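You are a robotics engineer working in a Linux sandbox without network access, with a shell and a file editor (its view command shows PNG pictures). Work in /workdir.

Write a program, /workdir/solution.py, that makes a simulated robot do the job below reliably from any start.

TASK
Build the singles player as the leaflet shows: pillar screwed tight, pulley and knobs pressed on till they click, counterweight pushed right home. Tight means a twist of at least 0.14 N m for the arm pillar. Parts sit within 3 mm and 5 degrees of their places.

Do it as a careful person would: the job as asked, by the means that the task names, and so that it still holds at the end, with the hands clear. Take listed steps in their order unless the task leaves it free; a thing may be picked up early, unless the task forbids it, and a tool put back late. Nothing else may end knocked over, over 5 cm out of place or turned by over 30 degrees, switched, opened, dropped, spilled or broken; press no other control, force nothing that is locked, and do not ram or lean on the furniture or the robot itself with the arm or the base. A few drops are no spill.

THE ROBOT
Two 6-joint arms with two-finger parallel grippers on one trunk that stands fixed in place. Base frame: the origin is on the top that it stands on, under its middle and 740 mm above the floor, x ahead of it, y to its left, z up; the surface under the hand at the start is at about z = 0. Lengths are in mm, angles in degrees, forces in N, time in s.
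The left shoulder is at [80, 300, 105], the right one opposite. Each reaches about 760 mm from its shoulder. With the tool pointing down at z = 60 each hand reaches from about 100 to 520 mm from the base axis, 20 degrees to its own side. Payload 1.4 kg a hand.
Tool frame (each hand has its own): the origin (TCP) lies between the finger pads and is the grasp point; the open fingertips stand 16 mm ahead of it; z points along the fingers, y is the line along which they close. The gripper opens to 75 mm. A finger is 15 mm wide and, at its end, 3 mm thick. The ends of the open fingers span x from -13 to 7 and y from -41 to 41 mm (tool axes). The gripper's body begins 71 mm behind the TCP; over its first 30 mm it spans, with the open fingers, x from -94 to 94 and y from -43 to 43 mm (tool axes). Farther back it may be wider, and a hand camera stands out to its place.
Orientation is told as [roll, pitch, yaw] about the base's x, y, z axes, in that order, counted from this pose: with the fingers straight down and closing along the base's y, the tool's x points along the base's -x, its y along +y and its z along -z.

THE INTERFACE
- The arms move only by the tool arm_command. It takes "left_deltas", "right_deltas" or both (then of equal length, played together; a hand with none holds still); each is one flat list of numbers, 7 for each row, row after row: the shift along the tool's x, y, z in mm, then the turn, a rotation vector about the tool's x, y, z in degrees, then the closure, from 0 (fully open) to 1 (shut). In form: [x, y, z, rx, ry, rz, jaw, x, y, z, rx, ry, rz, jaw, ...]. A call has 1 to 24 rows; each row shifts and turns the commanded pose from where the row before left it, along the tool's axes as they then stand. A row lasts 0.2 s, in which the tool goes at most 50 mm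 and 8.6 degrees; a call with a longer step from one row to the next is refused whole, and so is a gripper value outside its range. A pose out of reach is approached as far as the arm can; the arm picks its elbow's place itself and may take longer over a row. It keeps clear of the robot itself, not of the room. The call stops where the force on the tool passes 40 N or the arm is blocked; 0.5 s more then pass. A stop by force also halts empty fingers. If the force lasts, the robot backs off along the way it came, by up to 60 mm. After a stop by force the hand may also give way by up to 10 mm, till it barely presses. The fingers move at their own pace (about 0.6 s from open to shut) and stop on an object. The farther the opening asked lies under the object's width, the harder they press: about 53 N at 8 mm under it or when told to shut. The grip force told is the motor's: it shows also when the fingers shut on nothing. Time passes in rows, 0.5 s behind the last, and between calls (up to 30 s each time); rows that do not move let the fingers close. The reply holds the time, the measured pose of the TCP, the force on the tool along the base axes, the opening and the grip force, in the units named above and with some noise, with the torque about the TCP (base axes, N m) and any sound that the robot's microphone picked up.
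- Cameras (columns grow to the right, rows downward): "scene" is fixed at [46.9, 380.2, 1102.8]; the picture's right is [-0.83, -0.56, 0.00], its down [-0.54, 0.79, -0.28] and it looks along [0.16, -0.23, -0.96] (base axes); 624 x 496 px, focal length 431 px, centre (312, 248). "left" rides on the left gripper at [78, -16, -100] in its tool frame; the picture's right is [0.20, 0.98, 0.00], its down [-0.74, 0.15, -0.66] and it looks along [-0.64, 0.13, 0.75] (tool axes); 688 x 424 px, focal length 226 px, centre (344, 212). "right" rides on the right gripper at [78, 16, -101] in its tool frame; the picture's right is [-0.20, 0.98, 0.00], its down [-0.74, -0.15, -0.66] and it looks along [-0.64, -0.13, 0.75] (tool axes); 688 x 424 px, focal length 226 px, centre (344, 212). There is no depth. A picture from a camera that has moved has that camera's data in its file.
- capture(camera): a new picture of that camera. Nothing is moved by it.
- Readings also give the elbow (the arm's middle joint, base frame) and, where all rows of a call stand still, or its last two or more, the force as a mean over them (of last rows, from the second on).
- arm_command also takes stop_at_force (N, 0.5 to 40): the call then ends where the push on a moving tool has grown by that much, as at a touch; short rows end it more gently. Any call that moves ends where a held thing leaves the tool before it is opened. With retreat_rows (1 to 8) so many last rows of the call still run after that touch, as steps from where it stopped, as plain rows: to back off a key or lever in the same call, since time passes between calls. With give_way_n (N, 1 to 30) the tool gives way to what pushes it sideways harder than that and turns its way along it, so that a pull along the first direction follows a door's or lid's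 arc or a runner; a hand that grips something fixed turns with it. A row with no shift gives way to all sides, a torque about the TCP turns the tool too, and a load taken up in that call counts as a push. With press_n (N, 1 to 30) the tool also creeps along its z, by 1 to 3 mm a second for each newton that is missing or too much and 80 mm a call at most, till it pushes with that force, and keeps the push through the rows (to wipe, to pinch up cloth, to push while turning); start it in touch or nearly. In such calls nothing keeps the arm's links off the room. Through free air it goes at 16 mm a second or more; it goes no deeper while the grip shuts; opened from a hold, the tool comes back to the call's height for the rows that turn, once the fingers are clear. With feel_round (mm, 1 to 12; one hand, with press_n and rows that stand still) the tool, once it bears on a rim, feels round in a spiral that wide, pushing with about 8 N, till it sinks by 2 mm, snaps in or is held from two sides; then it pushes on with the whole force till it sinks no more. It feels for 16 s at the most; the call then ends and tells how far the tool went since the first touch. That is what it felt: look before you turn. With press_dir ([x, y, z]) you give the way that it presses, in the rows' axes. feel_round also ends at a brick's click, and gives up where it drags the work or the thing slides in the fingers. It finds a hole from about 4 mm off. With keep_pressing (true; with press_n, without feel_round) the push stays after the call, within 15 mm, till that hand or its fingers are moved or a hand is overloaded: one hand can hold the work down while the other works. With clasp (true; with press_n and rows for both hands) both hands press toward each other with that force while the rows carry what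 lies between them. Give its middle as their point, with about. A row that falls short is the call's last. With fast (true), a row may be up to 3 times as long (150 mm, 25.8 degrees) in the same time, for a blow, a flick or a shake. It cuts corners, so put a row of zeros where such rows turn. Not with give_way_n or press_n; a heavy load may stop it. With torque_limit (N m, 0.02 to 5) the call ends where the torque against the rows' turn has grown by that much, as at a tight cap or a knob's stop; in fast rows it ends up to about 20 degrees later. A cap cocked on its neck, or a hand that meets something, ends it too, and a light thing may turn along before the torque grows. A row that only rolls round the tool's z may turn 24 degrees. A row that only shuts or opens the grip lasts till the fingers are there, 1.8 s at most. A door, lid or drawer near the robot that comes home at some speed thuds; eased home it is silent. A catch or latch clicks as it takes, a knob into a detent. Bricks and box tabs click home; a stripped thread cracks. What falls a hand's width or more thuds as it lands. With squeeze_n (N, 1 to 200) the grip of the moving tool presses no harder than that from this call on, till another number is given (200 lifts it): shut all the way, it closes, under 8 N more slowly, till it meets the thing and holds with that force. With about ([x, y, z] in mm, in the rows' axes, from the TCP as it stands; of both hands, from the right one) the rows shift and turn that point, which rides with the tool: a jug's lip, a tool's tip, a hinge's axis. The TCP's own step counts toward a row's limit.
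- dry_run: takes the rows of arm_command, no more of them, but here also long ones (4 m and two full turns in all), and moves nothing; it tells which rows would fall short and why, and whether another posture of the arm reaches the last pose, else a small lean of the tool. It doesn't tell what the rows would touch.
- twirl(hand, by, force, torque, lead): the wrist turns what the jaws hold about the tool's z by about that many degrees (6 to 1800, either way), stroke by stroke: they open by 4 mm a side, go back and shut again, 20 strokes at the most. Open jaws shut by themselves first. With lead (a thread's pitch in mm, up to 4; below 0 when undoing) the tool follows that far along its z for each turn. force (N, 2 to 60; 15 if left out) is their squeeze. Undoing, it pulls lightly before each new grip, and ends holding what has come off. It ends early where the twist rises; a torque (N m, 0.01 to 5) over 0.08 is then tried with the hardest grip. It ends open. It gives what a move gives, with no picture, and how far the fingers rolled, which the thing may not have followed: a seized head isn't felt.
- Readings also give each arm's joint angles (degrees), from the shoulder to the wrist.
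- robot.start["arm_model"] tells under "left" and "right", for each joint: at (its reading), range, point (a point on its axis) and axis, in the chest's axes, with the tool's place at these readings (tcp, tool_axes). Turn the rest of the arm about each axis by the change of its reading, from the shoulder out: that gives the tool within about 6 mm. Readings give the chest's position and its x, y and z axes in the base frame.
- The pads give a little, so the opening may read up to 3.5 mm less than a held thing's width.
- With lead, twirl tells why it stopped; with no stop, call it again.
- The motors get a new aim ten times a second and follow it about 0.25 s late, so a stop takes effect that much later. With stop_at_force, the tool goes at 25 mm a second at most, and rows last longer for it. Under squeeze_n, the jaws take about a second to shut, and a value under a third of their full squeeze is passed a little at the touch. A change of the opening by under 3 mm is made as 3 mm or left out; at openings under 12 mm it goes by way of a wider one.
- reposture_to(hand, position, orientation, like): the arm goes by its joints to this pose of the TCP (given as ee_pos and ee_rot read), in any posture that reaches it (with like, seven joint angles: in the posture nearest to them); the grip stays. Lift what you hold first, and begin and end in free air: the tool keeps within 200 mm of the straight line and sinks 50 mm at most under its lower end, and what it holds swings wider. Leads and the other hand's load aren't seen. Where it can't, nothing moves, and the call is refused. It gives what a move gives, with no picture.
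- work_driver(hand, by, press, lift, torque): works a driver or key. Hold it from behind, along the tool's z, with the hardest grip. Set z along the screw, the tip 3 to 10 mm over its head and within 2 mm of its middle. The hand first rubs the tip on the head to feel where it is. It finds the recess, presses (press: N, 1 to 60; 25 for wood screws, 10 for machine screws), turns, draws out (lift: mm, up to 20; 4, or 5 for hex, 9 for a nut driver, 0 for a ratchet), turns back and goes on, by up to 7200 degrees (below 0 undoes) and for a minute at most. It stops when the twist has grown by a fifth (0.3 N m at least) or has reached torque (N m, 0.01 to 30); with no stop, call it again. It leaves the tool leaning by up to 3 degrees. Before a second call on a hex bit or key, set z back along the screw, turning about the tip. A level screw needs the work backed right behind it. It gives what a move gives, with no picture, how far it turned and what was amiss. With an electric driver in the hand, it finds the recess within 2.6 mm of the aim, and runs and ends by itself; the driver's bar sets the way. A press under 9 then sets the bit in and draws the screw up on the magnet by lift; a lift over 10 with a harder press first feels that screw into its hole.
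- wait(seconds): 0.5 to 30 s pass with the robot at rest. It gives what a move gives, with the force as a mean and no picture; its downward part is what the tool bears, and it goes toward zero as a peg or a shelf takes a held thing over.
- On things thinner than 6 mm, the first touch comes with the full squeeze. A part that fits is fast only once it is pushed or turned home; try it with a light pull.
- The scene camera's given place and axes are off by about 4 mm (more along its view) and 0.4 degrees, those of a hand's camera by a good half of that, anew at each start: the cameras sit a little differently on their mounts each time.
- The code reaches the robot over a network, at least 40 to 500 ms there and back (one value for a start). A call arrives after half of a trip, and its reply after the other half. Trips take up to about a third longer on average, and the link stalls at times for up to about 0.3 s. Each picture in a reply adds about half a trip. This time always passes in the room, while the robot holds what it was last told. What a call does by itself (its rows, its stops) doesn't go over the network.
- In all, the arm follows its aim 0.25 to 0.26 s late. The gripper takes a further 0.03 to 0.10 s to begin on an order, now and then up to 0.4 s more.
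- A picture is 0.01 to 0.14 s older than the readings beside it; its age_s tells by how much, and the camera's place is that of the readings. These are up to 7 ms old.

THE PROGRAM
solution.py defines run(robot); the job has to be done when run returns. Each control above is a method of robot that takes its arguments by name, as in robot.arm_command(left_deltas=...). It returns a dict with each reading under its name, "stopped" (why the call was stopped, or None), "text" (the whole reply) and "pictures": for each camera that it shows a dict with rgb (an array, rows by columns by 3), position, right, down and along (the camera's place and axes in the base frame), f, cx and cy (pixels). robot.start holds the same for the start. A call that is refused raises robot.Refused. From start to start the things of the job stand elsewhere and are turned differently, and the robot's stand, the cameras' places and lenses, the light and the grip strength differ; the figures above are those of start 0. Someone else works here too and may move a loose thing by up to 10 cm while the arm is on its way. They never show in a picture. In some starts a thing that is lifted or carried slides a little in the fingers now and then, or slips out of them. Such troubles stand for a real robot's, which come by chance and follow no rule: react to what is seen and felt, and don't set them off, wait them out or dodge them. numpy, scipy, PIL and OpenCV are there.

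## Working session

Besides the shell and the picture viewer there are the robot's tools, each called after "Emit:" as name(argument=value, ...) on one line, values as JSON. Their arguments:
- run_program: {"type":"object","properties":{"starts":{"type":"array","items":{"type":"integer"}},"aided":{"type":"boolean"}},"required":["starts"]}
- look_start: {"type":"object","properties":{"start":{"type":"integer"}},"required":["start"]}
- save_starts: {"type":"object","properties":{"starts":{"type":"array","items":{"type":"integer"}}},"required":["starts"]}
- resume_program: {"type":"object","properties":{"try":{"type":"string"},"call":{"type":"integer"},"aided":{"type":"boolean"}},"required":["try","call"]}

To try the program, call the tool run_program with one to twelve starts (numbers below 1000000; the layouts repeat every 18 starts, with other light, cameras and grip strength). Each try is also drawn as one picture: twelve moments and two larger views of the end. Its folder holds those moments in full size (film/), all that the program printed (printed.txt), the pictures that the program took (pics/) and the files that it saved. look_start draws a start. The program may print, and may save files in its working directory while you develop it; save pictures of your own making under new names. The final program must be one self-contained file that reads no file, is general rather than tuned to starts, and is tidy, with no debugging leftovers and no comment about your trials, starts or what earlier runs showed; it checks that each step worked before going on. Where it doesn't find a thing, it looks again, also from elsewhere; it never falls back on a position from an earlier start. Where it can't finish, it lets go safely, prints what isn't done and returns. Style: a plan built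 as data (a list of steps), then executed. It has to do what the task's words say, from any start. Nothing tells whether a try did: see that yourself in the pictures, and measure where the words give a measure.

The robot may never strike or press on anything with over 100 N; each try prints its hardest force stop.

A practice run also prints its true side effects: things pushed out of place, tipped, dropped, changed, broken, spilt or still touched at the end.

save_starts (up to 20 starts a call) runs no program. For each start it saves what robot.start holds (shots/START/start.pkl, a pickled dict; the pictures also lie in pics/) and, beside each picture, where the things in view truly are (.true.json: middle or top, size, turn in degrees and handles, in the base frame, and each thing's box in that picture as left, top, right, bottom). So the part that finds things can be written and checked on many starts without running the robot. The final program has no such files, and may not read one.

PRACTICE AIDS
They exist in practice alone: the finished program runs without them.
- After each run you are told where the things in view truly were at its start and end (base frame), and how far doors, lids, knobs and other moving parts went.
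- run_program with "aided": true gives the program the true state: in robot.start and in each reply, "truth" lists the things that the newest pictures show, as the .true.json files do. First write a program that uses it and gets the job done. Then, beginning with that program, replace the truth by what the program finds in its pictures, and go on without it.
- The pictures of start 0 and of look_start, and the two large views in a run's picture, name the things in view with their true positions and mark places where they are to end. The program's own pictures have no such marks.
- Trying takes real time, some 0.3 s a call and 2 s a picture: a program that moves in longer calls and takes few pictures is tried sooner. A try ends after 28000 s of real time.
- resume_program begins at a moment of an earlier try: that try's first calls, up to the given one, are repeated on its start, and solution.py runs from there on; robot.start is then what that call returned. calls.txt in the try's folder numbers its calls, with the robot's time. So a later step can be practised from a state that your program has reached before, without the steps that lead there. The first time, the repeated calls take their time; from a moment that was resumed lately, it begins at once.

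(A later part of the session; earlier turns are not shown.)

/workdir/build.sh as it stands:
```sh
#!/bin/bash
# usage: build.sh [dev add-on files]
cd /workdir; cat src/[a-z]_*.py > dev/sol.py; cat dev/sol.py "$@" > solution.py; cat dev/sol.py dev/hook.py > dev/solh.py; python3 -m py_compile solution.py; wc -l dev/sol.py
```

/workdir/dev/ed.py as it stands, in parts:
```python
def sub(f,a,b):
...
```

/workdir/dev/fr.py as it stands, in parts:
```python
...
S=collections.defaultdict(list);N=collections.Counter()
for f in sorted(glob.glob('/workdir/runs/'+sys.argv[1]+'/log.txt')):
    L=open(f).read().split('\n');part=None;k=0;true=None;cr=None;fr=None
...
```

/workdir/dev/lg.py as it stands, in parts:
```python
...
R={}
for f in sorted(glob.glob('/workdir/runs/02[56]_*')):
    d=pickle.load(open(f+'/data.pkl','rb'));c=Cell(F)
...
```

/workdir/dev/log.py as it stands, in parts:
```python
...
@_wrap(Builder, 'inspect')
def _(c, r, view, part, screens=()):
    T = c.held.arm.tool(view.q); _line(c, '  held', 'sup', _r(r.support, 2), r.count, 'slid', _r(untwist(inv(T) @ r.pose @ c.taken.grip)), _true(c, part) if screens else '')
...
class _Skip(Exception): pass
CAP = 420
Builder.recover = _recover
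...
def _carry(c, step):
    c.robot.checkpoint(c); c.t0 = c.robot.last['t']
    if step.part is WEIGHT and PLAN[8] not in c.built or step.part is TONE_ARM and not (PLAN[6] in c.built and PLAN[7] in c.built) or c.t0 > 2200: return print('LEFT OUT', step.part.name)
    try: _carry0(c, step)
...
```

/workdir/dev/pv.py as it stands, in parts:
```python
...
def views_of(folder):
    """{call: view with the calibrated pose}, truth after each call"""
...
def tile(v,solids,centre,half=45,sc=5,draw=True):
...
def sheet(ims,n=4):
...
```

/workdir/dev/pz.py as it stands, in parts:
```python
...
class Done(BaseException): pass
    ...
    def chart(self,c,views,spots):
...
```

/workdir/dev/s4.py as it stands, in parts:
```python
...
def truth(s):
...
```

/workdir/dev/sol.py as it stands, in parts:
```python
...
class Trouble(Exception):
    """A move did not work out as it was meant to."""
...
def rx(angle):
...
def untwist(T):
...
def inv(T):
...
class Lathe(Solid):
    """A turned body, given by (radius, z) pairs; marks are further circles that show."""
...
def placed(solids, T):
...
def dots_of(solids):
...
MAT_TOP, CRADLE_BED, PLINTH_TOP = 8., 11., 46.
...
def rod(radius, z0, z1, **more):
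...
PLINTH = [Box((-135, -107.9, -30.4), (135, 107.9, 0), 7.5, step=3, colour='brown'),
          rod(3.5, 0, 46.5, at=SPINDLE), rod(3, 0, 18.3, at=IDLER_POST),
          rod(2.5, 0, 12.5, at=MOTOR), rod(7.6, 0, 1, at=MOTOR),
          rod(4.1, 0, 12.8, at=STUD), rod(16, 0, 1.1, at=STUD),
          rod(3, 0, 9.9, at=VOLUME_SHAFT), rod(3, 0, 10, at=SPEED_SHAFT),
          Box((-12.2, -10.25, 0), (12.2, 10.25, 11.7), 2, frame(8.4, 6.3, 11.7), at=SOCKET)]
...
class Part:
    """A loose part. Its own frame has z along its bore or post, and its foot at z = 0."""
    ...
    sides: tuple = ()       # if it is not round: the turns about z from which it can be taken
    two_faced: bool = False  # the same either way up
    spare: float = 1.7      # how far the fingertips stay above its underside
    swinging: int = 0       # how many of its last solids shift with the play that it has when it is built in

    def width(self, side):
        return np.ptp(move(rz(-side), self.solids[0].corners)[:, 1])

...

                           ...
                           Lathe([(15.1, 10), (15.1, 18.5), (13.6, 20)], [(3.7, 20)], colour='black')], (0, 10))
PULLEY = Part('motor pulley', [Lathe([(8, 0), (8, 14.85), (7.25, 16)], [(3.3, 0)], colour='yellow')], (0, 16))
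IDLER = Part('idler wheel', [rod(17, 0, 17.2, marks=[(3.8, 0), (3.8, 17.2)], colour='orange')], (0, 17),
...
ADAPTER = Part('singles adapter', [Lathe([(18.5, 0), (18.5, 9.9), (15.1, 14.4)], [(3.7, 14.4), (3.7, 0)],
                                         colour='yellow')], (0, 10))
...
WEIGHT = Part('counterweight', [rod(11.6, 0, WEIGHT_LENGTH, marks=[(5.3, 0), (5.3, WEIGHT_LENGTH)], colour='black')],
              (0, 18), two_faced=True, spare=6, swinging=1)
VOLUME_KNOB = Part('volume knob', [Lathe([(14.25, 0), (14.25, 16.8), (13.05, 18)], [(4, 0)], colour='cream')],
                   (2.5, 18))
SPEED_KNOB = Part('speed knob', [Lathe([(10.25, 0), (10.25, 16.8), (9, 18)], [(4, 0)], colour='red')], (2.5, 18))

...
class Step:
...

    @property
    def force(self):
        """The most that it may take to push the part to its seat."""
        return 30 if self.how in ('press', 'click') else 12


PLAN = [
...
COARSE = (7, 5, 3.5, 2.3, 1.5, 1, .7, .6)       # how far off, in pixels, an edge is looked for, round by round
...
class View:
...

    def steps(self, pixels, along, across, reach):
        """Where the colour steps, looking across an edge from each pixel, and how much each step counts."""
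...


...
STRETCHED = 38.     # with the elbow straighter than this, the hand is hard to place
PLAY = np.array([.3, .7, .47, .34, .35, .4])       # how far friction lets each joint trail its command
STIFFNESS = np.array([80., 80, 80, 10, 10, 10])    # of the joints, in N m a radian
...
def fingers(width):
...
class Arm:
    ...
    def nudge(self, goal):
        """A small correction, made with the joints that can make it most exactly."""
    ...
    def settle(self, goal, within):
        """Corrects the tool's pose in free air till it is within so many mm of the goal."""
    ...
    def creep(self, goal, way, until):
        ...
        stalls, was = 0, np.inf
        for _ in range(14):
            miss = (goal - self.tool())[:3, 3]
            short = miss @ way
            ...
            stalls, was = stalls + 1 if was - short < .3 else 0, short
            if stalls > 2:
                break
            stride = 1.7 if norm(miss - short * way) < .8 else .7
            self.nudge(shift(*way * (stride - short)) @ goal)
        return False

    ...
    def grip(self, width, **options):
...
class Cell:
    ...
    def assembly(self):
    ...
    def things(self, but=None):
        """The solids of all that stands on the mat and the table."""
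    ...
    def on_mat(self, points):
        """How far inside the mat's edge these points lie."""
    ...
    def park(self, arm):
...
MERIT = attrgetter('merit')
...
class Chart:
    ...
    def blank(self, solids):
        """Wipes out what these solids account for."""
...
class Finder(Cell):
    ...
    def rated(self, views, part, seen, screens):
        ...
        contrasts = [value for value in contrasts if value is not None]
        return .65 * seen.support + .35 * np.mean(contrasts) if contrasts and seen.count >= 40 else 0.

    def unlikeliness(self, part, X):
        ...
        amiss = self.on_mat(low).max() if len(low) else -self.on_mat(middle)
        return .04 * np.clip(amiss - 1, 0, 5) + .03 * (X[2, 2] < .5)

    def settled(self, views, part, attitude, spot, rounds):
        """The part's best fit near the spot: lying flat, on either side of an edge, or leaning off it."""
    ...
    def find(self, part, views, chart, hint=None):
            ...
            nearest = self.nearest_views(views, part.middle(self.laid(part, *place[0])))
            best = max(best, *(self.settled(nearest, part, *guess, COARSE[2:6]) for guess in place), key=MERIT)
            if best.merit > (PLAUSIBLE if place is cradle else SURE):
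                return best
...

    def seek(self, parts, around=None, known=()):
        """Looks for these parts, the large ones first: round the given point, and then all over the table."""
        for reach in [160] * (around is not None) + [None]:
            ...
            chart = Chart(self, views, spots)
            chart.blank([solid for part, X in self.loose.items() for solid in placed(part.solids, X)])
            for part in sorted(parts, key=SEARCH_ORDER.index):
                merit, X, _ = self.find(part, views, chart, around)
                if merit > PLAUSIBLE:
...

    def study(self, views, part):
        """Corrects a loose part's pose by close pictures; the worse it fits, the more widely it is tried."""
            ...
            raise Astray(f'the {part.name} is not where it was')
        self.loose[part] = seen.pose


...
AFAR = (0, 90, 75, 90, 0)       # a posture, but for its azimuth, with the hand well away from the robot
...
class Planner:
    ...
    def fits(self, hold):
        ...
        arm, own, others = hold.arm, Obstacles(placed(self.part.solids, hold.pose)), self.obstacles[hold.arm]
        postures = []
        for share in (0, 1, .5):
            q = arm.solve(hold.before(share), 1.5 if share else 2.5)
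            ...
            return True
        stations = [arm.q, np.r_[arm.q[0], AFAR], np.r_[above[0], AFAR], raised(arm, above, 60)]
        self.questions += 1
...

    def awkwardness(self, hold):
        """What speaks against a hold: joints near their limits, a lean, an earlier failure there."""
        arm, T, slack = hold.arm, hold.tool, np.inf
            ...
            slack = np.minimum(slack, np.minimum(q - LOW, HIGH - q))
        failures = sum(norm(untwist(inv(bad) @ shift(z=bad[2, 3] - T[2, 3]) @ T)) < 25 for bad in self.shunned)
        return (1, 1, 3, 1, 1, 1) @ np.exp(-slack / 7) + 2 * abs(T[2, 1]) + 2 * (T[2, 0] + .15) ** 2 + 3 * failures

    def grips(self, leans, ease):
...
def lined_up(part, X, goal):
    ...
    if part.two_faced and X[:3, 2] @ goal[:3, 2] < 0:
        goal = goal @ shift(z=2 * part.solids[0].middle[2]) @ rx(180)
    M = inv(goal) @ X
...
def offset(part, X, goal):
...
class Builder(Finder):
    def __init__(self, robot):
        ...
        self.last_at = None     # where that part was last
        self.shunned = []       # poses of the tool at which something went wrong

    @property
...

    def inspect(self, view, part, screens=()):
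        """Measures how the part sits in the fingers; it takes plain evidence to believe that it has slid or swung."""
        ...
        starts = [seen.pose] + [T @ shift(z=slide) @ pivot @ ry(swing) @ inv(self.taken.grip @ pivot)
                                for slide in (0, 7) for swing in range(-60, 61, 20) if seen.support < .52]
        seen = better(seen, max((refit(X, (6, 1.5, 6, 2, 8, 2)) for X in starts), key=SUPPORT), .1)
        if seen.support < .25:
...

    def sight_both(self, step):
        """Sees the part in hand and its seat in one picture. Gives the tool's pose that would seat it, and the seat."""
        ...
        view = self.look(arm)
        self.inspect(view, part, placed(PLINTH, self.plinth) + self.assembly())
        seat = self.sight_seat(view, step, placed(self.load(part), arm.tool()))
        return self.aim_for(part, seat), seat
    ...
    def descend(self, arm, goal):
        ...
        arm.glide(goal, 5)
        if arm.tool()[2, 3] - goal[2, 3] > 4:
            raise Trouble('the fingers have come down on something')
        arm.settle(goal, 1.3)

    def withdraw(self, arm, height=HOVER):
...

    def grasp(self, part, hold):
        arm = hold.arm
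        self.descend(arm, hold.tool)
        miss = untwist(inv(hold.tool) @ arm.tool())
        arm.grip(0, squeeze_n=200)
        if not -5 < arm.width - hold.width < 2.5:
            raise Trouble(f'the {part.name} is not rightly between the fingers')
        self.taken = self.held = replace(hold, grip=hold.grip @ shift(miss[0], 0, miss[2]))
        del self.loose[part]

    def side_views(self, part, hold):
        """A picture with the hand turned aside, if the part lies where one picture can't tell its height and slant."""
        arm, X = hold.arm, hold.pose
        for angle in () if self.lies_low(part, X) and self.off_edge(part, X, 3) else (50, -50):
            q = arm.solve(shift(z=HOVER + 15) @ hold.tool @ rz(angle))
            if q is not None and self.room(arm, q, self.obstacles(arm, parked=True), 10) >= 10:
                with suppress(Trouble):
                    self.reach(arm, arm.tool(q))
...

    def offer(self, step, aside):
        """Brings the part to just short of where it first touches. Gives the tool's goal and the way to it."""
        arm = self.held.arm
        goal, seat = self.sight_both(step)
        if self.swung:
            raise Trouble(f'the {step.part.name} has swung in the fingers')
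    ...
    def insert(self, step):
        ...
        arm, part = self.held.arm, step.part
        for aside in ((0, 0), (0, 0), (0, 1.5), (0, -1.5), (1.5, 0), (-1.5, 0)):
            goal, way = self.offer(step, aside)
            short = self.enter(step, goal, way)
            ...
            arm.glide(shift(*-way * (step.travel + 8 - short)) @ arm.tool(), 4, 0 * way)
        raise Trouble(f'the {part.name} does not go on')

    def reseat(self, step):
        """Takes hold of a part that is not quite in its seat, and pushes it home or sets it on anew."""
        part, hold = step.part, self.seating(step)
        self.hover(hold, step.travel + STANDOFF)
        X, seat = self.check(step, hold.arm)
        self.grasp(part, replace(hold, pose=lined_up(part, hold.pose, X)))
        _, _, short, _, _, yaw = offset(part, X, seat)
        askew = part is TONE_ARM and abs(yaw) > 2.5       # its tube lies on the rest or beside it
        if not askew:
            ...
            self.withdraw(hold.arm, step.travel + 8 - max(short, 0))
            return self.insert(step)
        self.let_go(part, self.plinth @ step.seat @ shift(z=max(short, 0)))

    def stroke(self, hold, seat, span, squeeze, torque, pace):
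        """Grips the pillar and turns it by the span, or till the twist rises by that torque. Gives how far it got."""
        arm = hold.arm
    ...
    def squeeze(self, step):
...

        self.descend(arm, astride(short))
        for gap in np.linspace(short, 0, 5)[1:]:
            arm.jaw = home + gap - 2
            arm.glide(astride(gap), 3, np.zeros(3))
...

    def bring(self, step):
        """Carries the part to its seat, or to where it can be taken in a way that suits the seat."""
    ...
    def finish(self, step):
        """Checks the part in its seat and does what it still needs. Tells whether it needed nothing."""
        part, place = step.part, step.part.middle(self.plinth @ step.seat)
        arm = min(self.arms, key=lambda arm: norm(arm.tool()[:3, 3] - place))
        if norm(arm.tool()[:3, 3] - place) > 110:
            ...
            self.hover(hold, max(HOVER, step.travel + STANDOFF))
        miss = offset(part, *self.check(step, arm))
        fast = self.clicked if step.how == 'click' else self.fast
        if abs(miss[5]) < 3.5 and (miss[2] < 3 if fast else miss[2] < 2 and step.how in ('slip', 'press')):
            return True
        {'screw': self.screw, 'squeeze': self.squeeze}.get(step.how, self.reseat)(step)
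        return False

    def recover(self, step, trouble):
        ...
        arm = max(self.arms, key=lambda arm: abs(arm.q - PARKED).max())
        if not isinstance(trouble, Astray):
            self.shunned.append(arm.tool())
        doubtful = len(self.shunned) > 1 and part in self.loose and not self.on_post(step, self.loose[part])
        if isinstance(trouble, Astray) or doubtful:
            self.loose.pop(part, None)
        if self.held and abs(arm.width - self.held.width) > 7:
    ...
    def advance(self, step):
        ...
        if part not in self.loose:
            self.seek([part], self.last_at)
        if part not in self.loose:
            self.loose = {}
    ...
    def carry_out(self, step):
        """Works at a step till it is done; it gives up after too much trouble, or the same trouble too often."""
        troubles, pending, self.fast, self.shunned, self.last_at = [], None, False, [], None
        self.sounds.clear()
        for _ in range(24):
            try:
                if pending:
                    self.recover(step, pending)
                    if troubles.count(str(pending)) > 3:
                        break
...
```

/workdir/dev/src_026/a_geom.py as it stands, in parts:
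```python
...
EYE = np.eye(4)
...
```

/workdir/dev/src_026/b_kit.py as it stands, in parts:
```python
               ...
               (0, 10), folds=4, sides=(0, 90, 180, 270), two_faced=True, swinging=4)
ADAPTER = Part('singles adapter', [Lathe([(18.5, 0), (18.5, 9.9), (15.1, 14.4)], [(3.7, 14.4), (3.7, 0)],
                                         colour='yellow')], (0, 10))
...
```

View /workdir/dev/v.png

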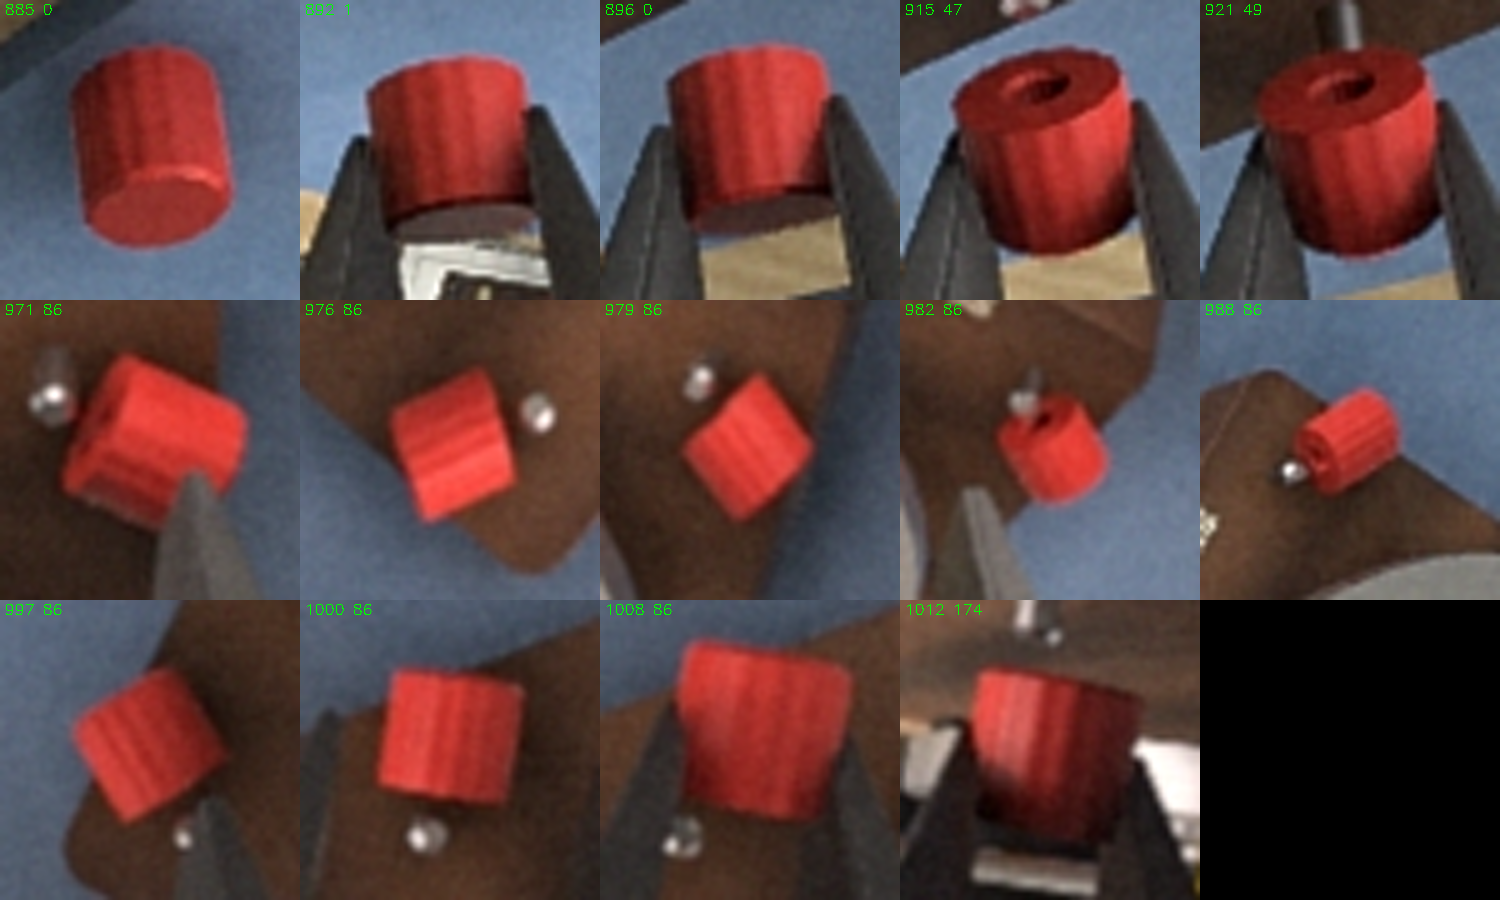

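```bash
cd /workdir; grep -h -o "STOPPED.*" runs/02[3456]_*/log.txt | sed -E 's/[0-9.]+/N/g' | cut -c1-100 | sort | uniq -c | sort -rn | head; grep -c "TROUBLE" runs/02[56]_*/log.txt | tr '\n' ' ' | sed 's/runs\///g;s/\/log.txt//g'; echo; grep "TROUBLE.*stopped\|TROUBLE.*free way" runs/02[56]_*/log.txt | cut -c6-140 | head -30
```

```text
     44 STOPPED stopped in row N (left hand): the torque grew by the amount asked; the commanded pose is n
     44 STOPPED stopped in row N (left hand): the torque grew by the amount asked; the commanded pose is 
     29 STOPPED stopped in row N (left hand): it sank and bears again, or is held from two sides; the comm
     25 STOPPED stopped in row N (right hand): it sank and bears again, or is held from two sides; the com
     21 STOPPED stopped in row N (right hand): the torque grew by the amount asked; the commanded pose is 
     10 STOPPED stopped in row N (right hand): the torque grew by the amount asked; the commanded pose is
      4 STOPPED stopped in row N (right hand): the held thing left the tool; the commanded pose is now the
      3 STOPPED stopped in row N (left hand): the held thing left the tool; the commanded pose is now the 
      2 STOPPED stopped in row N (right hand): the arm was blocked; the commanded pose is now the measured
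      1 STOPPED stopped in row N (left hand): the held thing left the tool; the commanded pose is now the
025_start100:1 025_start102:1 025_start103:1 025_start105:0 025_start106:0 025_start107:1 025_start111:1 025_start90:0 025_start91:0 025_start92:1 025_start94:2 025_start96:0 026_start108:0 026_start112:4 026_start113:0 026_start114:4 026_start115:1 026_start116:2 026_start117:0 026_start119:1 026_start120:4 026_start122:5 026_start129:16 026_start130:2 
025_start100/log.txt:[285 t528] TROUBLE spoked platter the left arm was stopped on its way
025_start103/log.txt:[125 t277] TROUBLE brass bearing the left arm was stopped on its way
025_start94/log.txt:[177 t304] TROUBLE platter hub the left arm was stopped
026_start119/log.txt:[286 t463] TROUBLE spoked platter the right arm was stopped on its way
026_start122/log.txt:[120 t261] TROUBLE brass bearing the left arm was stopped
```

```bash
cd /workdir; for f in $(grep -l "held thing left" runs/02[3456]_*/log.txt); do echo $f; grep -A4 "held thing left" $f | grep -E "TROUBLE|find" | cut -c1-170; done
```

```text
runs/023_start60/log.txt
[1016 t1044] TROUBLE tone arm dropped on purpose
[1024 t1062] find tone arm 3 0.86 [ 437. -182.   19.] 0  TRUE [379.0, -183.0, 19.0] yaw -94.0 tilt 0
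runs/023_start63/log.txt
[102 t288] TROUBLE brass bearing the brass bearing did not come up
[115 t319] find brass bearing 4 0.84 [218. 247.  13.] 0  TRUE [218.0, 247.0, 13.0] yaw 177.0 tilt 0
runs/023_start65/log.txt
[777 t1301] TROUBLE tone arm the tone arm did not come up
[789 t1331] find tone arm 4 0.84 [ 425. -415.   19.] 0  TRUE [363.0, -428.0, 19.0] yaw -86.0 tilt 0
[1109 t1617] TROUBLE tone arm the tone arm did not come up
[1119 t1645] find tone arm 3 0.72 [ 349. -414.   19.] 180  TRUE [286.0, -417.0, 17.0] yaw 93.0 tilt 178
[1244 t1645] TROUBLE tone arm there is no way to bring the tone arm to its seat
[1252 t1730] find tone arm 3 0.77 [ 349. -414.   19.] 0  TRUE [286.0, -417.0, 17.0] yaw 93.0 tilt 178
runs/024_start87/log.txt
[301 t472] TROUBLE spoked platter the left arm was stopped on its way
[309 t486] find spoked platter 3 0.86 [468. 492.  13.] 0  TRUE [469.0, 491.0, 13.0] yaw 144.0 tilt 0
runs/025_start100/log.txt
[285 t528] TROUBLE spoked platter the left arm was stopped on its way
[301 t565] find spoked platter 4 0.84 [427. 310.  45.] 22  TRUE [427.0, 312.0, 46.0] yaw -105.0 tilt 23
runs/025_start103/log.txt
[125 t277] TROUBLE brass bearing the left arm was stopped on its way
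[139 t298] find brass bearing 4 0.9 [209. 549.  13.] 0  TRUE [208.0, 546.0, 13.0] yaw -81.0 tilt 0
runs/026_start119/log.txt
[286 t463] TROUBLE spoked platter the right arm was stopped on its way
[298 t486] find spoked platter 3 0.79 [448.  30.  13.] 0  TRUE [447.0, 23.0, 13.0] yaw 99.0 tilt 0
```

```bash
cd /workdir; grep -h -E "(find singles|study adapter)" runs/026_start1{12,20}/log.txt | cut -c1-170; cd dev; export OMP_NUM_THREADS=1 OPENBLAS_NUM_THREADS=1; cat > t1.py <<'E'
from pv import *
ims=[]
for run in ('026_start112','026_start120'):
  c,get,out,d=views_of(run);k=0
  L=[]
  for n in sorted(out):
    arm,q,w,file,p,T,q2=out[n];t=T.get('singles adapter')
    if not t or t['centre'][2]>30: continue
    P=np.array(t['centre'],float);cam=arm.tool(q)@arm.mount
    if c.in_frame(cam,P[None])[0]: L.append((norm(cam[:3,3]-P),n,P))
  for _,n,P in sorted(L,key=lambda l:l[0])[:5]:
    v=get(n);im=tile(v,[],P,30,5,False);cv2.putText(im,f"{n}",(4,14),0,.5,(0,255,0));ims.append(im)
sheet(ims,5)
E
python3 t1.py
```

```text
[112 t228] find singles adapter 32 0.83 [123.  29.   7.] 180  TRUE [125.0, 28.0, 7.0] yaw 151.0 tilt 0
[378 t535] study adapter merit [0.94 0.91] change [ 0.1 -0.1  0.   0.   0.   0. ] at [123.  29.   7.] 180  TRUE [125.0, 28.0, 7.0] yaw 151.0 tilt 0
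[436 t559] study adapter merit [0.11 0.16] change [0. 0. 0. 0. 0. 0.] at [123.  29.   7.] 180  TRUE [101.0, 80.0, 7.0] yaw 161.0 tilt 0
[458 t609] find singles adapter 4 0.91 [99. 81.  7.] 0  TRUE [101.0, 80.0, 7.0] yaw 161.0 tilt 0
[467 t626] study adapter merit [0.89 0.83] change [ 1.2 -1.3  0.   0.   0.   0. ] at [101.  79.   7.] 0  TRUE [101.0, 80.0, 7.0] yaw 161.0 tilt 0
[109 t244] find singles adapter 31 0.69 [119. 208.   7.] 180  TRUE [121.0, 206.0, 7.0] yaw -19.0 tilt 0
[351 t581] find singles adapter 3 0.82 [119. 207.   7.] 0  TRUE [121.0, 206.0, 7.0] yaw -19.0 tilt 0
[411 t639] find singles adapter 3 0.77 [119. 207.   7.] 0  TRUE [121.0, 206.0, 7.0] yaw -19.0 tilt 0
[471 t700] find singles adapter 4 0.75 [120. 207.   7.] 0  TRUE [121.0, 206.0, 7.0] yaw -19.0 tilt 0
```

View /workdir/dev/v.png

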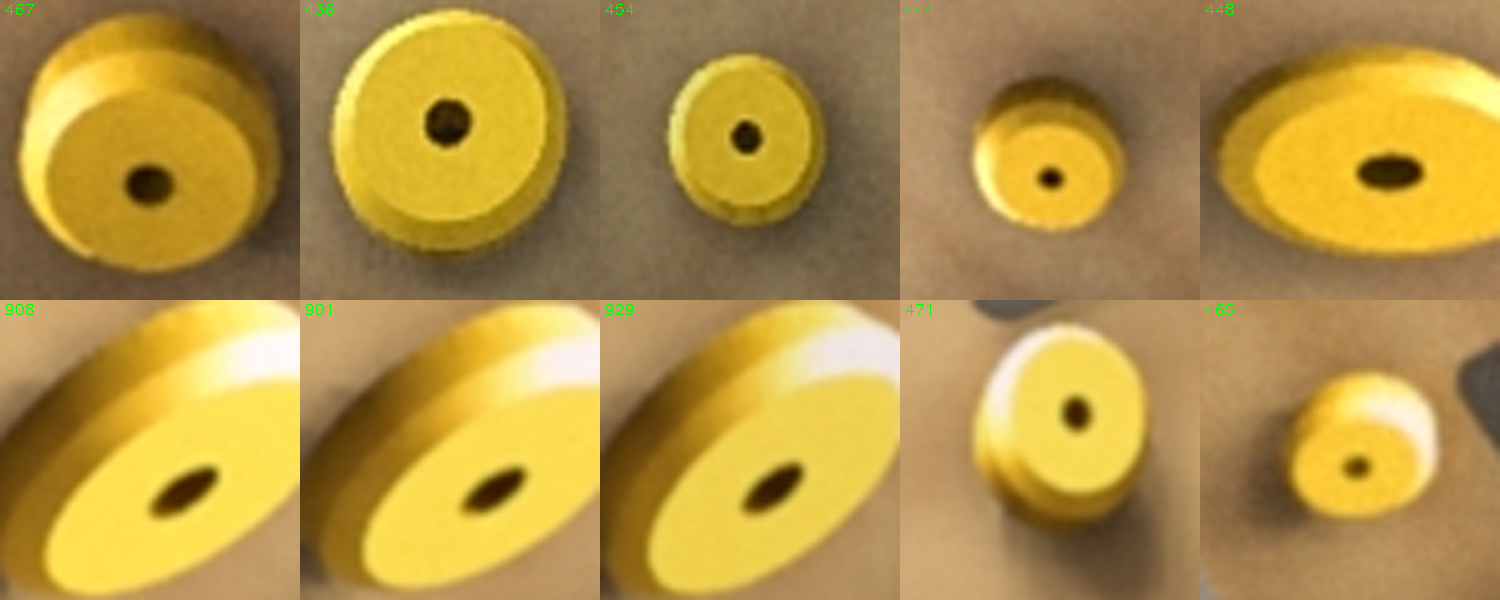

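```bash
cd /workdir/dev; cat > t1.py <<'E'
from pv import *
import glob
def darkness(v,X):
    P=move(X,np.vstack([circle(r,0,8) for r in (1,2.5,6)]))
    if unit(v.eye-X[:3,3])@X[:3,2]<.4 or not v.sees(P).all(): return None
    u,w=v.pixels(P).round().astype(int).T;light=v.rgb[w,u].mean(1)+4
    return 1-np.sort(light[:16])[3]/np.median(light[16:])
ims=[];S={}
for f in sorted(glob.glob('/workdir/runs/02[56]_*')):
  run=f.split('/')[-1];c,get,out,d=views_of(run)
  for l in open(f+'/log.txt'):
    m=re.match(r'\[(\d+) t\d+\] study (knob|pulley) .* at \[(.*?)\] 0 ',l)
    if m and int(m[1]) in out:
        p=np.array(m[3].split(),float);v=get(int(m[1]))
        part=min((PULLEY,VOLUME_KNOB,SPEED_KNOB),key=lambda q:norm(v.truth[q.name]['centre']-p) if q.name in v.truth else 1e9)
        X=fit([v],part.solids,c.laid(part,EYE,p),(2,2,.2,.1,.1,2)).pose
        D=darkness(v,X@shift(z=2*part.solids[0].middle[2]));S.setdefault(part.name,[]).append(D)
        if D is not None and (D>.12 or len(S[part.name])<3):
            im=tile(v,[],p,30,4,False);cv2.putText(im,f"{D:.2f}",(4,14),0,.5,(0,255,0));ims.append(im)
for k,v in S.items(): print(k,len(v),np.sort([x for x in v if x is not None]))
sheet(ims[:18],6)
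E
export OMP_NUM_THREADS=1 OPENBLAS_NUM_THREADS=1; time python3 t1.py
```

```text
motor pulley 24 [-0.08 -0.02 -0.01 -0.    0.    0.    0.01  0.01  0.01  0.01  0.01  0.01  0.02  0.02  0.02  0.02  0.03  0.03  0.05  0.06  0.07  0.08  0.08  0.1 ]
volume knob 26 [-0.01 -0.   -0.   -0.   -0.    0.    0.    0.    0.    0.    0.    0.    0.    0.    0.01  0.01  0.01  0.01  0.01  0.01  0.01  0.01  0.02  0.02  0.02  0.02]
speed knob 28 [-0.   -0.    0.    0.    0.    0.01  0.01  0.01  0.01  0.01  0.01  0.01  0.01  0.01  0.02  0.02  0.02  0.02  0.02  0.02  0.02  0.03  0.03  0.03  0.03  0.04]
real	0m13.624s
user	0m12.669s
sys	0m0.548s
```

View /workdir/dev/v.png

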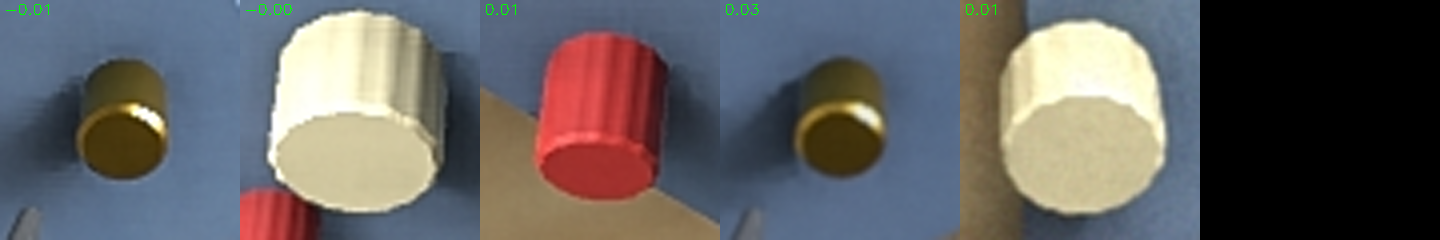

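```bash
cd /workdir; grep -h -E "(arm rest|study rest)" runs/026_start122/log.txt | cut -c1-190; grep -h -E "find " runs/02[56]_*/log.txt | awk '{for(i=1;i<=NF;i++) if($i ~ /^0\.[0-9]+$/){print $i; break}}' | sort -n | awk '{a[NR]=$1} END{print NR, a[1],a[3],a[6],a[10],a[20],a[40],a[int(NR/2)]}'; grep -h "find arm rest" runs/02[56]_*/log.txt | cut -c1-130
```

```text
[107 t212] find arm rest 31 0.75 [505. 298.  16.] 90  TRUE [450.0, -85.0, 32.0] yaw -90.0 tilt 0
[503 t774] TROUBLE arm rest no hand can take the arm rest to its seat
[518 t799] find arm rest 4 0.75 [505. 291.  16.] 90  TRUE [450.0, -85.0, 32.0] yaw -90.0 tilt 0
[518 t799] TROUBLE arm rest no hand can take the arm rest to its seat
[533 t830] find arm rest 4 0.64 [504. 315.  16.] 90  TRUE [450.0, -85.0, 32.0] yaw -90.0 tilt 0
[533 t830] TROUBLE arm rest no hand can take the arm rest to its seat
[545 t856] find arm rest 3 0.68 [503. 295.  16.] 90  TRUE [450.0, -85.0, 32.0] yaw -90.0 tilt 0
[545 t856] TROUBLE arm rest no hand can take the arm rest to its seat
FAILED arm rest no hand can take the arm rest to its seat
327 0.0 0.52 0.57 0.63 0.68 0.71 0.82
[107 t249] find arm rest 31 0.81 [ 450. -187.   28.] 0  TRUE [450.0, -185.0, 32.0] yaw -90.0 tilt 0
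[107 t232] find arm rest 31 0.83 [ 448. -188.   28.] 0  TRUE [450.0, -185.0, 32.0] yaw -90.0 tilt 0
[109 t234] find arm rest 32 0.82 [453. -88.  28.] 0  TRUE [451.0, -89.0, 32.0] yaw -90.0 tilt 0
[107 t188] find arm rest 32 0.88 [ 455. -163.   28.] 0  TRUE [455.0, -163.0, 32.0] yaw -90.0 tilt 0
[109 t240] find arm rest 31 0.79 [450. -85.  28.] 0  TRUE [450.0, -85.0, 32.0] yaw -90.0 tilt 0
[104 t220] find arm rest 31 0.79 [ 400. -235.   28.] 0  TRUE [400.0, -235.0, 32.0] yaw -90.0 tilt 0
[106 t227] find arm rest 30 0.87 [ 400. -236.   28.] 0  TRUE [400.0, -235.0, 32.0] yaw -90.0 tilt 0
[106 t221] find arm rest 31 0.85 [ 451. -187.   28.] 0  TRUE [450.0, -185.0, 32.0] yaw -90.0 tilt 0
[104 t223] find arm rest 30 0.84 [450. -85.  28.] 0  TRUE [450.0, -85.0, 32.0] yaw -90.0 tilt 0
[109 t221] find arm rest 31 0.72 [ 402. -534.   28.] 0  TRUE [400.0, -535.0, 32.0] yaw -90.0 tilt 0
[105 t201] find arm rest 31 0.89 [ 452. -185.   28.] 0  TRUE [450.0, -185.0, 32.0] yaw -90.0 tilt 0
[111 t255] find arm rest 32 0.7 [ 451. -335.   28.] 0  TRUE [450.0, -335.0, 32.0] yaw -90.0 tilt 0
[110 t220] find arm rest 32 0.83 [ 451. -186.   28.] 0  TRUE [450.0, -185.0, 32.0] yaw -90.0 tilt 0
[112 t228] find arm rest 32 0.87 [ 453. -185.   28.] 0  TRUE [450.0, -185.0, 32.0] yaw -90.0 tilt 0
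[113 t220] find arm rest 32 0.72 [ 448. -386.   28.] 0  TRUE [450.0, -385.0, 32.0] yaw -90.0 tilt 0
[107 t216] find arm rest 30 0.7 [ 451. -334.   28.] 0  TRUE [450.0, -335.0, 32.0] yaw -90.0 tilt 0
[110 t220] find arm rest 31 0.78 [ 451. -385.   28.] 0  TRUE [450.0, -385.0, 32.0] yaw -90.0 tilt 0
[103 t218] find arm rest 31 0.74 [ 456. -584.   28.] 0  TRUE [450.0, -585.0, 32.0] yaw -90.0 tilt 0
[108 t214] find arm rest 31 0.82 [ 452. -286.   28.] 0  TRUE [450.0, -285.0, 32.0] yaw -90.0 tilt 0
[109 t233] find arm rest 31 0.86 [ 460. -565.   28.] 0  TRUE [452.0, -570.0, 32.0] yaw -90.0 tilt 0
[109 t244] find arm rest 31 0.79 [ 449. -186.   28.] 0  TRUE [450.0, -185.0, 32.0] yaw -90.0 tilt 0
[107 t212] find arm rest 31 0.75 [505. 298.  16.] 90  TRUE [450.0, -85.0, 32.0] yaw -90.0 tilt 0
[518 t799] find arm rest 4 0.75 [505. 291.  16.] 90  TRUE [450.0, -85.0, 32.0] yaw -90.0 tilt 0
[533 t830] find arm rest 4 0.64 [504. 315.  16.] 90  TRUE [450.0, -85.0, 32.0] yaw -90.0 tilt 0
[545 t856] find arm rest 3 0.68 [503. 295.  16.] 90  TRUE [450.0, -85.0, 32.0] yaw -90.0 tilt 0
[105 t213] find arm rest 31 0.81 [ 400. -236.   28.] 0  TRUE [400.0, -235.0, 32.0] yaw -90.0 tilt 0
[1007 t1637] find arm rest 14 0.67 [ 401. -237.   28.] 0  TRUE [400.0, -235.0, 32.0] yaw -90.0 tilt 0
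[107 t226] find arm rest 31 0.8 [ 450. -184.   28.] 0  TRUE [450.0, -185.0, 32.0] yaw -90.0 tilt 0
```

```bash
cd /workdir/dev; python3 - <<'E'
from ed import *
# parts
sub(B,"""    two_faced: bool = False  # the same either way up
""","""    two_faced: bool = False  # the same either way up
    blind: bool = False     # little but the mouth of its bore tells its foot from its top
""")
sub(B,"""    def width(self, side):""","""    @property
    def flip(self):
        \"\"\"Turns it end for end.\"\"\"
        return shift(z=2 * self.solids[0].middle[2]) @ rx(180)

    def width(self, side):""")
sub(B,"""[(3.3, 0)], colour='yellow')], (0, 16))""","""[(3.3, 0)], colour='yellow')], (0, 16),
              blind=True)""")
sub(B,"""                   (2.5, 18))
SPEED_KNOB = Part('speed knob', [Lathe([(10.25, 0), (10.25, 16.8), (9, 18)], [(4, 0)], colour='red')], (2.5, 18))""",
"""                   (2.5, 18), blind=True)
SPEED_KNOB = Part('speed knob', [Lathe([(10.25, 0), (10.25, 16.8), (9, 18)], [(4, 0)], colour='red')],
                  (2.5, 18), blind=True)""")
sub(B,"spare=6,","spare=6.7,")
sub(H,"goal = goal @ shift(z=2 * part.solids[0].middle[2]) @ rx(180)","goal = goal @ part.flip")
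# sight
sub(C,'''    def steps(self, pixels, along, across, reach):''','''    def darkness(self, X, screens):
        """How much darker the middle of the face at X, which looks along -z, is than the rest; None if it is hidden."""
        points = move(X, np.vstack([circle(radius, 0, 8) for radius in (1, 2.5, 6)]))
        if unit(X[:3, 3] - self.eye) @ X[:3, 2] < .4 or not self.sees(points, screens).all():
            return None
        u, v = self.pixels(points).round().astype(int).T
        light = self.rgb[v, u].mean(1) + 4
        return 1 - np.sort(light[:16])[3] / np.median(light[16:])

    def steps(self, pixels, along, across, reach):''')
# arm
sub(D,"PLAY = np.array([.3, .7, .47, .34, .35, .4])       #","PLAY = np.array([.28, .7, .52, .4, .39, .38])      #")
sub(D,"""        for _ in range(14):
            miss = (goal""","""        for _ in range(18):
            miss = (goal""")
sub(D,"""            if stalls > 2:
                break
            stride = 1.7 if norm(miss - short * way) < .8 else .7
""","""            free = short > until + 4.5      # so far off, it is friction that holds the arm and not a touch
            if stalls > (4 if free else 2):
                break
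            stride = (1.7 if norm(miss - short * way) < .8 else .7) + .8 * stalls * free
""")
# finder
sub(F,"return .04 * np.clip(amiss - 1, 0, 5) + .03 * (X[2, 2] < .5)",
"""hides_edges = X[2, 2] < -.5 and part is ADAPTER     # so it matches whatever its right way up matches
        return .04 * np.clip(amiss - 1, 0, 5) + .03 * (X[2, 2] < .5) + .1 * hides_edges""")
sub(F,"""        return .65 * seen.support + .35 * np.mean(contrasts) if contrasts and seen.count >= 40 else 0.""",
"""        return .65 * seen.support + .35 * np.mean(contrasts) if contrasts and seen.count >= 40 else 0.""")
sub(F,"""            best = max(best, *(self.settled(nearest, part, *guess, COARSE[2:6]) for guess in place), key=MERIT)
""","""            found = max((self.settled(nearest, part, *guess, COARSE[2:6]) for guess in place), key=MERIT)
            best = max(best, found._replace(merit=found.merit - .12 * (len(nearest) < 2)), key=MERIT)
""")
sub(F,'''    def seek(self, parts, around=None, known=()):
        """Looks for these parts, the large ones first: round the given point, and then all over the table."""''',
'''    def seek(self, parts, around=None, known=(), mirages=()):
        """Looks for these parts, the large ones first: round the given point, and then all over the table.

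        Mirages are places that are known to deceive.
        """''')
sub(F,"""            chart.blank([solid for part, X in self.loose.items() for solid in placed(part.solids, X)])
""","""            chart.blank([solid for part, X in self.loose.items() for solid in placed(part.solids, X)])
            chart.blank([rod(40, 0, 80, at=shift(*spot[:2])) for spot in mirages])
""")
sub(F,'''    def study(self, views, part):''','''    def right_way_round(self, view, part, X):
        """X, or X turned end for end if the picture plainly shows on which end the part's blind bore opens."""
        for pose, other in itertools.permutations((X, X @ part.flip)):
            darkness = view.darkness(pose, self.things(part))
            if darkness is not None and abs(darkness - .15) > .08:
                return pose if darkness > .15 else other
        return X

    def study(self, views, part):''')
sub(F,"""        self.loose[part] = seen.pose
""","""        self.loose[part] = self.right_way_round(views[-1], part, seen.pose) if part.blind else seen.pose
""")
# planner
sub(G,"""        postures = []
        for share""","""        if hold.ease == 1 and self.failures(hold) > 1:
            return False
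        postures = []
        for share""")
sub(G,"""        stations = [arm.q, np.r_[arm.q[0], AFAR]""","""        self.cell.park(self.cell.other(arm))
        stations = [arm.q, np.r_[arm.q[0], AFAR]""")
sub(G,'''    def awkwardness(self, hold):
        """What speaks against a hold: joints near their limits, a lean, an earlier failure there."""''',
'''    def failures(self, hold):
        """How often something went wrong at a hold like this one."""
        T = hold.tool
        return sum(norm(untwist(inv(bad) @ shift(z=bad[2, 3] - T[2, 3]) @ T)) < 25 for bad in self.shunned)

    def awkwardness(self, hold):
        """What speaks against a hold: joints near their limits, a lean, a finger by the mat's edge, failures there."""''')
sub(G,"""        failures = sum(norm(untwist(inv(bad) @ shift(z=bad[2, 3] - T[2, 3]) @ T)) < 25 for bad in self.shunned)
        return (1, 1, 3, 1, 1, 1) @ np.exp(-slack / 7) + 2 * abs(T[2, 1]) + 2 * (T[2, 0] + .15) ** 2 + 3 * failures
""","""        dots = dots_of(placed(fingers(hold.opening), T))
        by_edge = np.clip(self.cell.on_mat(dots[dots[:, 2] < MAT_TOP]).max(initial=-6) + 6, 0, 5)
        return ((1, 1, 3, 1, 1, 1) @ np.exp(-slack / 7) + 2 * abs(T[2, 1]) + 2 * (T[2, 0] + .15) ** 2
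                + .5 * by_edge + 3 * self.failures(hold))
""")
# builder
sub(H,"""        self.shunned = []       # poses of the tool at which something went wrong
""","""        self.misled = []        # places where it was thought to be, but could not be seen or taken
        self.shunned = []       # poses of the tool at which something went wrong
""")
sub(H,'''    def inspect(self, view, part, screens=()):''','''    def inspect(self, view, part, screens=(), jolted=False):''')
sub(H,"if seen.support < .52]\n        seen = better(seen, max(","if jolted or seen.support < .52]\n        seen = better(seen, max(")
sub(H,"def sight_both(self, step):","def sight_both(self, step, jolted=False):")
sub(H,"placed(PLINTH, self.plinth) + self.assembly())\n        seat","placed(PLINTH, self.plinth) + self.assembly(), jolted)\n        seat")
sub(H,"def offer(self, step, aside):","def offer(self, step, aside, again):")
sub(H,"goal, seat = self.sight_both(step)\n","goal, seat = self.sight_both(step, again)\n")
sub(H,"""        for aside in ((0, 0), (0, 0), (0, 1.5), (0, -1.5), (1.5, 0), (-1.5, 0)):
            goal, way = self.offer(step, aside)""","""        for tries, aside in enumerate([(0, 0), (0, 0), (0, 1.5), (0, -1.5), (1.5, 0), (-1.5, 0)]):
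            goal, way = self.offer(step, aside, tries > 0)""")
sub(H,"""        raise Trouble(f'the {part.name} does not go on')""","""        if part.blind and self.taken.pose[2, 2] < .5:       # as it lay, one end may have been taken for the other
            self.taken, self.held = (replace(hold, pose=hold.pose @ part.flip, grip=inv(part.flip) @ hold.grip)
                                     for hold in (self.taken, self.held))
        raise Trouble(f'the {part.name} does not go on')""")
sub(H,"""        if arm.tool()[2, 3] - goal[2, 3] > 4:
            raise Trouble('the fingers have come down on something')
        arm.settle(goal, 1.3)
""","""        for _ in range(3):
            if arm.tool()[2, 3] - goal[2, 3] < 4:
                return
            arm.nudge(shift(z=2) @ goal)
        raise Trouble('the fingers have come down on something')
""")
sub(H,"""    def grasp(self, part, hold):
        arm = hold.arm
        self.descend(arm, hold.tool)
        miss = untwist(inv(hold.tool) @ arm.tool())
        arm.grip(0, squeeze_n=200)
        if not -5 < arm.width - hold.width < 2.5:
            raise Trouble(f'the {part.name} is not rightly between the fingers')
        self.taken = self.held = replace(hold, grip=hold.grip @ shift(miss[0], 0, miss[2]))
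        del self.loose[part]
""","""    def grasp(self, part, hold):
        \"\"\"Shuts the fingers on the part; if they meet something wider, such as its cradle, they try higher up.\"\"\"
        arm = hold.arm
        self.descend(arm, hold.tool)
        for lift in (0, 3, 5):
            arm.settle(shift(z=lift) @ hold.tool, 1.3)
            miss = untwist(inv(shift(z=lift) @ hold.tool) @ arm.tool())
            arm.grip(0, squeeze_n=200)
            if arm.width < hold.width - 5:
                break
            if arm.width < hold.width + 2.5:
                self.taken = self.held = replace(hold, grip=hold.grip @ shift(miss[0], 0, miss[2]))
                del self.loose[part]
                return
            arm.grip(hold.opening)
        raise Trouble(f'the {part.name} is not rightly between the fingers')
""")
sub(H,"""        self.descend(arm, astride(short))
""","""        self.descend(arm, astride(short))
        arm.settle(astride(short), 1.3)
""")
sub(H,"""        X, seat = self.check(step, hold.arm)
        self.grasp(""","""        X, seat = self.check(step, hold.arm)
        if self.known_fast(step) and self.sits_right(step, X, seat):
            return True
        self.grasp(""")
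sub(H,'''        """Takes hold of a part that is not quite in its seat, and pushes it home or sets it on anew."""''',
'''        """Takes hold of a part that is not quite in its seat, and pushes it home or sets it on anew.

        Tells whether a second look showed that it needs neither.
        """''')
sub(H,"""            return self.insert(step)
        self.let_go(part, self.plinth @ step.seat @ shift(z=max(short, 0)))
""","""            self.insert(step)
        else:
            self.let_go(part, self.plinth @ step.seat @ shift(z=max(short, 0)))
        return False
""")
sub(H,"""    def bring(self, step):""","""    def known_fast(self, step):
        return self.clicked if step.how == 'click' else self.fast

    def sits_right(self, step, X, seat):
        _, _, short, _, _, yaw = offset(step.part, X, seat)
        return abs(yaw) < 3.5 and (short < 3 if self.known_fast(step) else short < 2 and step.how in ('slip', 'press'))

    def bring(self, step):""")
sub(H,"""        miss = offset(part, *self.check(step, arm))
        fast = self.clicked if step.how == 'click' else self.fast
        if abs(miss[5]) < 3.5 and (miss[2] < 3 if fast else miss[2] < 2 and step.how in ('slip', 'press')):
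            return True
        {'screw': self.screw, 'squeeze': self.squeeze}.get(step.how, self.reseat)(step)
        return False
""","""        remedy = {'screw': self.screw, 'squeeze': self.squeeze}.get(step.how, self.reseat)
        return self.sits_right(step, *self.check(step, arm)) or bool(remedy(step))
""")
sub(H,"""        part, place = step.part, step.part.middle(self.plinth @ step.seat)
""","""        place = step.part.middle(self.plinth @ step.seat)
""")
sub(H,"""        if not isinstance(trouble, Astray):
            self.shunned.append(arm.tool())
        doubtful = len(self.shunned) > 1 and part in self.loose and not self.on_post(step, self.loose[part])
        if isinstance(trouble, Astray) or doubtful:
""","""        lying = part in self.loose and not self.on_post(step, self.loose[part])
        if not isinstance(trouble, Astray):
            self.shunned.append(arm.tool())
        elif lying:
            self.misled.append(self.last_at)
        if isinstance(trouble, Astray) or lying and len(self.shunned) > 1:
""")
sub(H,"""            self.seek([part], self.last_at)
""","""            mirages = [a for a, b in itertools.combinations(self.misled, 2) if norm(a - b) < 40]
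            self.seek([part], None if mirages else self.last_at, mirages=mirages)
""")
sub(H,"""        troubles, pending, self.fast, self.shunned, self.last_at = [], None, False, [], None
""","""        troubles, pending = [], None
        self.fast, self.last_at, self.misled, self.shunned = False, None, [], []
""")
sub(H,"for _ in range(24):\n            try:","for _ in range(32):\n            try:")
sub(H,"troubles.count(str(pending)) > 3","troubles.count(str(pending)) > 5")
sub(L,"def _(c, r, view, part, screens=()):","def _(c, r, view, part, screens=(), jolted=False):")
sub(L,"CAP = 420","CAP = 700")
sub(L,"c.t0 > 2200","c.t0 > 2600")
E
cd ..; ./build.sh dev/hook.py dev/log.py; python3 dev/lint.py dev/sol.py; cat dev/sb1.py dev/s6.py | head -60
```

```text
2258 dev/sol.py
undefined set()
unused ['_']
attributes never set ['LEVELS', 'PITCH']
long lines []
"""seat and in-hand sightings against the truth"""
from pv import *
import pickle,glob,collections
class F0:
    start=pickle.load(open('/workdir/shots/0/start.pkl','rb'));Refused=Exception
C=Builder(F0)
def load(pat='*'):
    for f in sorted(glob.glob(f'/workdir/dev/ds/sb_{pat}.pkl')):
        out,end=pickle.load(open(f,'rb'))
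        for o in out: o['end']=end;yield o
def setup(o):
    c=C;c.mat,c.plinth,c.leaflet,c.built=o['mat'],o['plinth'],o['leaflet'],PLAN[:o['built']]
    for a,e,m in zip(c.arms,o['errs'],o['mounts']): a.errors=e;a.mount=m
    arm=c.arms[o['held']['arm']=='right'];arm.q,arm.width=o['q'],o['width']
    v=View(dict(o['pic'],rgb=cv2.imread(o['file'])[...,::-1].copy()));v.arm,v.q,v.width=arm,o['q'],o['width'];v.beside=sum(c.other(arm).body(o['q2']),[]);arm.aim_view(v)
    H=lambda h:Hold(arm,h['pose'],h['grip'],h['width'])
    c.taken=H(o['taken']);c.held=c.taken if o['first'] else H(o['held'])
    return c,v,PLAN[o['built']]
def mid(part): D=dots_of(part.solids);return (D.min(0)+D.max(0))/2
def true_plinth(o):
    """the plinth's pose from all seated parts at the end"""
    E=o['end'];p=E['walnut plinth'];P=shift(*p['centre'][:2],PLINTH_TOP)@rz(p['yaw'])
    S=[s for s in PLAN if s.part in (BEARING,HUB,PULLEY,IDLER,ADAPTER,PILLAR,VOLUME_KNOB,SPEED_KNOB)]
    def res(x):
        Q=P@shift(x[0],x[1])@rz(x[2]);return np.r_[np.concatenate([move(Q@s.seat,mid(s.part))[:2]-E[s.part.name]['centre'][:2] for s in S]),x]
    x=least_squares(res,np.zeros(3)).x;return P@shift(x[0],x[1])@rz(x[2])
def error(o):
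    c,v,st=setup(o);part=st.part;c.look=lambda arm:v
    goal,seat=c.sight_both(st);X=v.arm.tool()@inv(c.held.grip)
    est=unmove(seat,move(X,mid(part)));T=true_plinth(o)@st.seat
    if part is WEIGHT: T=true_plinth(o)@STUD@shift(z=32)@rz((o['truth']['tone arm']['yaw']-heading(true_plinth(o)[:,0])+180)%360-180)@ALONG_TUBE@shift(z=15.6)
    tru=unmove(T,np.array(o['truth'][part.name]['centre'],float))
    return est-tru,tru
if __name__=='__main__':
    R=collections.defaultdict(list);pat=sys.argv[1] if len(sys.argv)>1 else '.'
    for o in load():
        if not o['both'] or not re.search(pat,o['part']): continue
        try: e,tru=error(o)
        except Trouble as t: print(o['run'][9:],o['n'],o['part'],t);continue
        R[o['part']].append(e)
        if norm(e[:2])>2.5 or len(sys.argv)>2: print(o['run'][9:],o['n'],o['part'],'err',e.round(1),'true',tru.round(1))
    for p,E in R.items(): E=np.array(E);print(p,len(E),'rms lat',np.sqrt((E[:,:2]**2).sum(1).mean()).round(2),'mean',E.mean(0).round(1),'sd',E.std(0).round(1))
from s5 import *
import time
class Fake:
    def __init__(s,n): s.start=pickle.load(open(f'shots/{n}/start.pkl','rb'))
    class Refused(Exception): pass
    def capture(s,camera): return s.start
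    def dry_run(s,**k): raise s.Refused
if __name__=='__main__':
  for s in range(18):
    t=time.time();c=Cell(Fake(s));v=c.overview();T=truth(s)
    c.mat = c.find_flat([v], MAT, ['table'], MAT_TOP, (25, 70, 4), (0,));c.mat = fit([v], MAT, c.mat, FLAT, rounds=FINE).pose;c.find_plinth([v]);c.find_leaflet([v])
    o=[]
    for n,X,a in (('blue work mat', c.mat,90), ('walnut plinth', c.plinth,0), ('singles player leaflet', c.leaflet@shift(96),90)):
        if n in T:o+=[np.r_[X[:2,3]-T[n]['centre'][:2],(heading(X[:,0])-a-T[n]['yaw']+180)%360-180].round(0)]
    print(s,*o,round(time.time()-t,1))
  t=time.time();print(np.array(c.calibration_postures(c.arms[0],7)),time.time()-t);print(np.array(c.calibration_postures(c.arms[1],7)))
```

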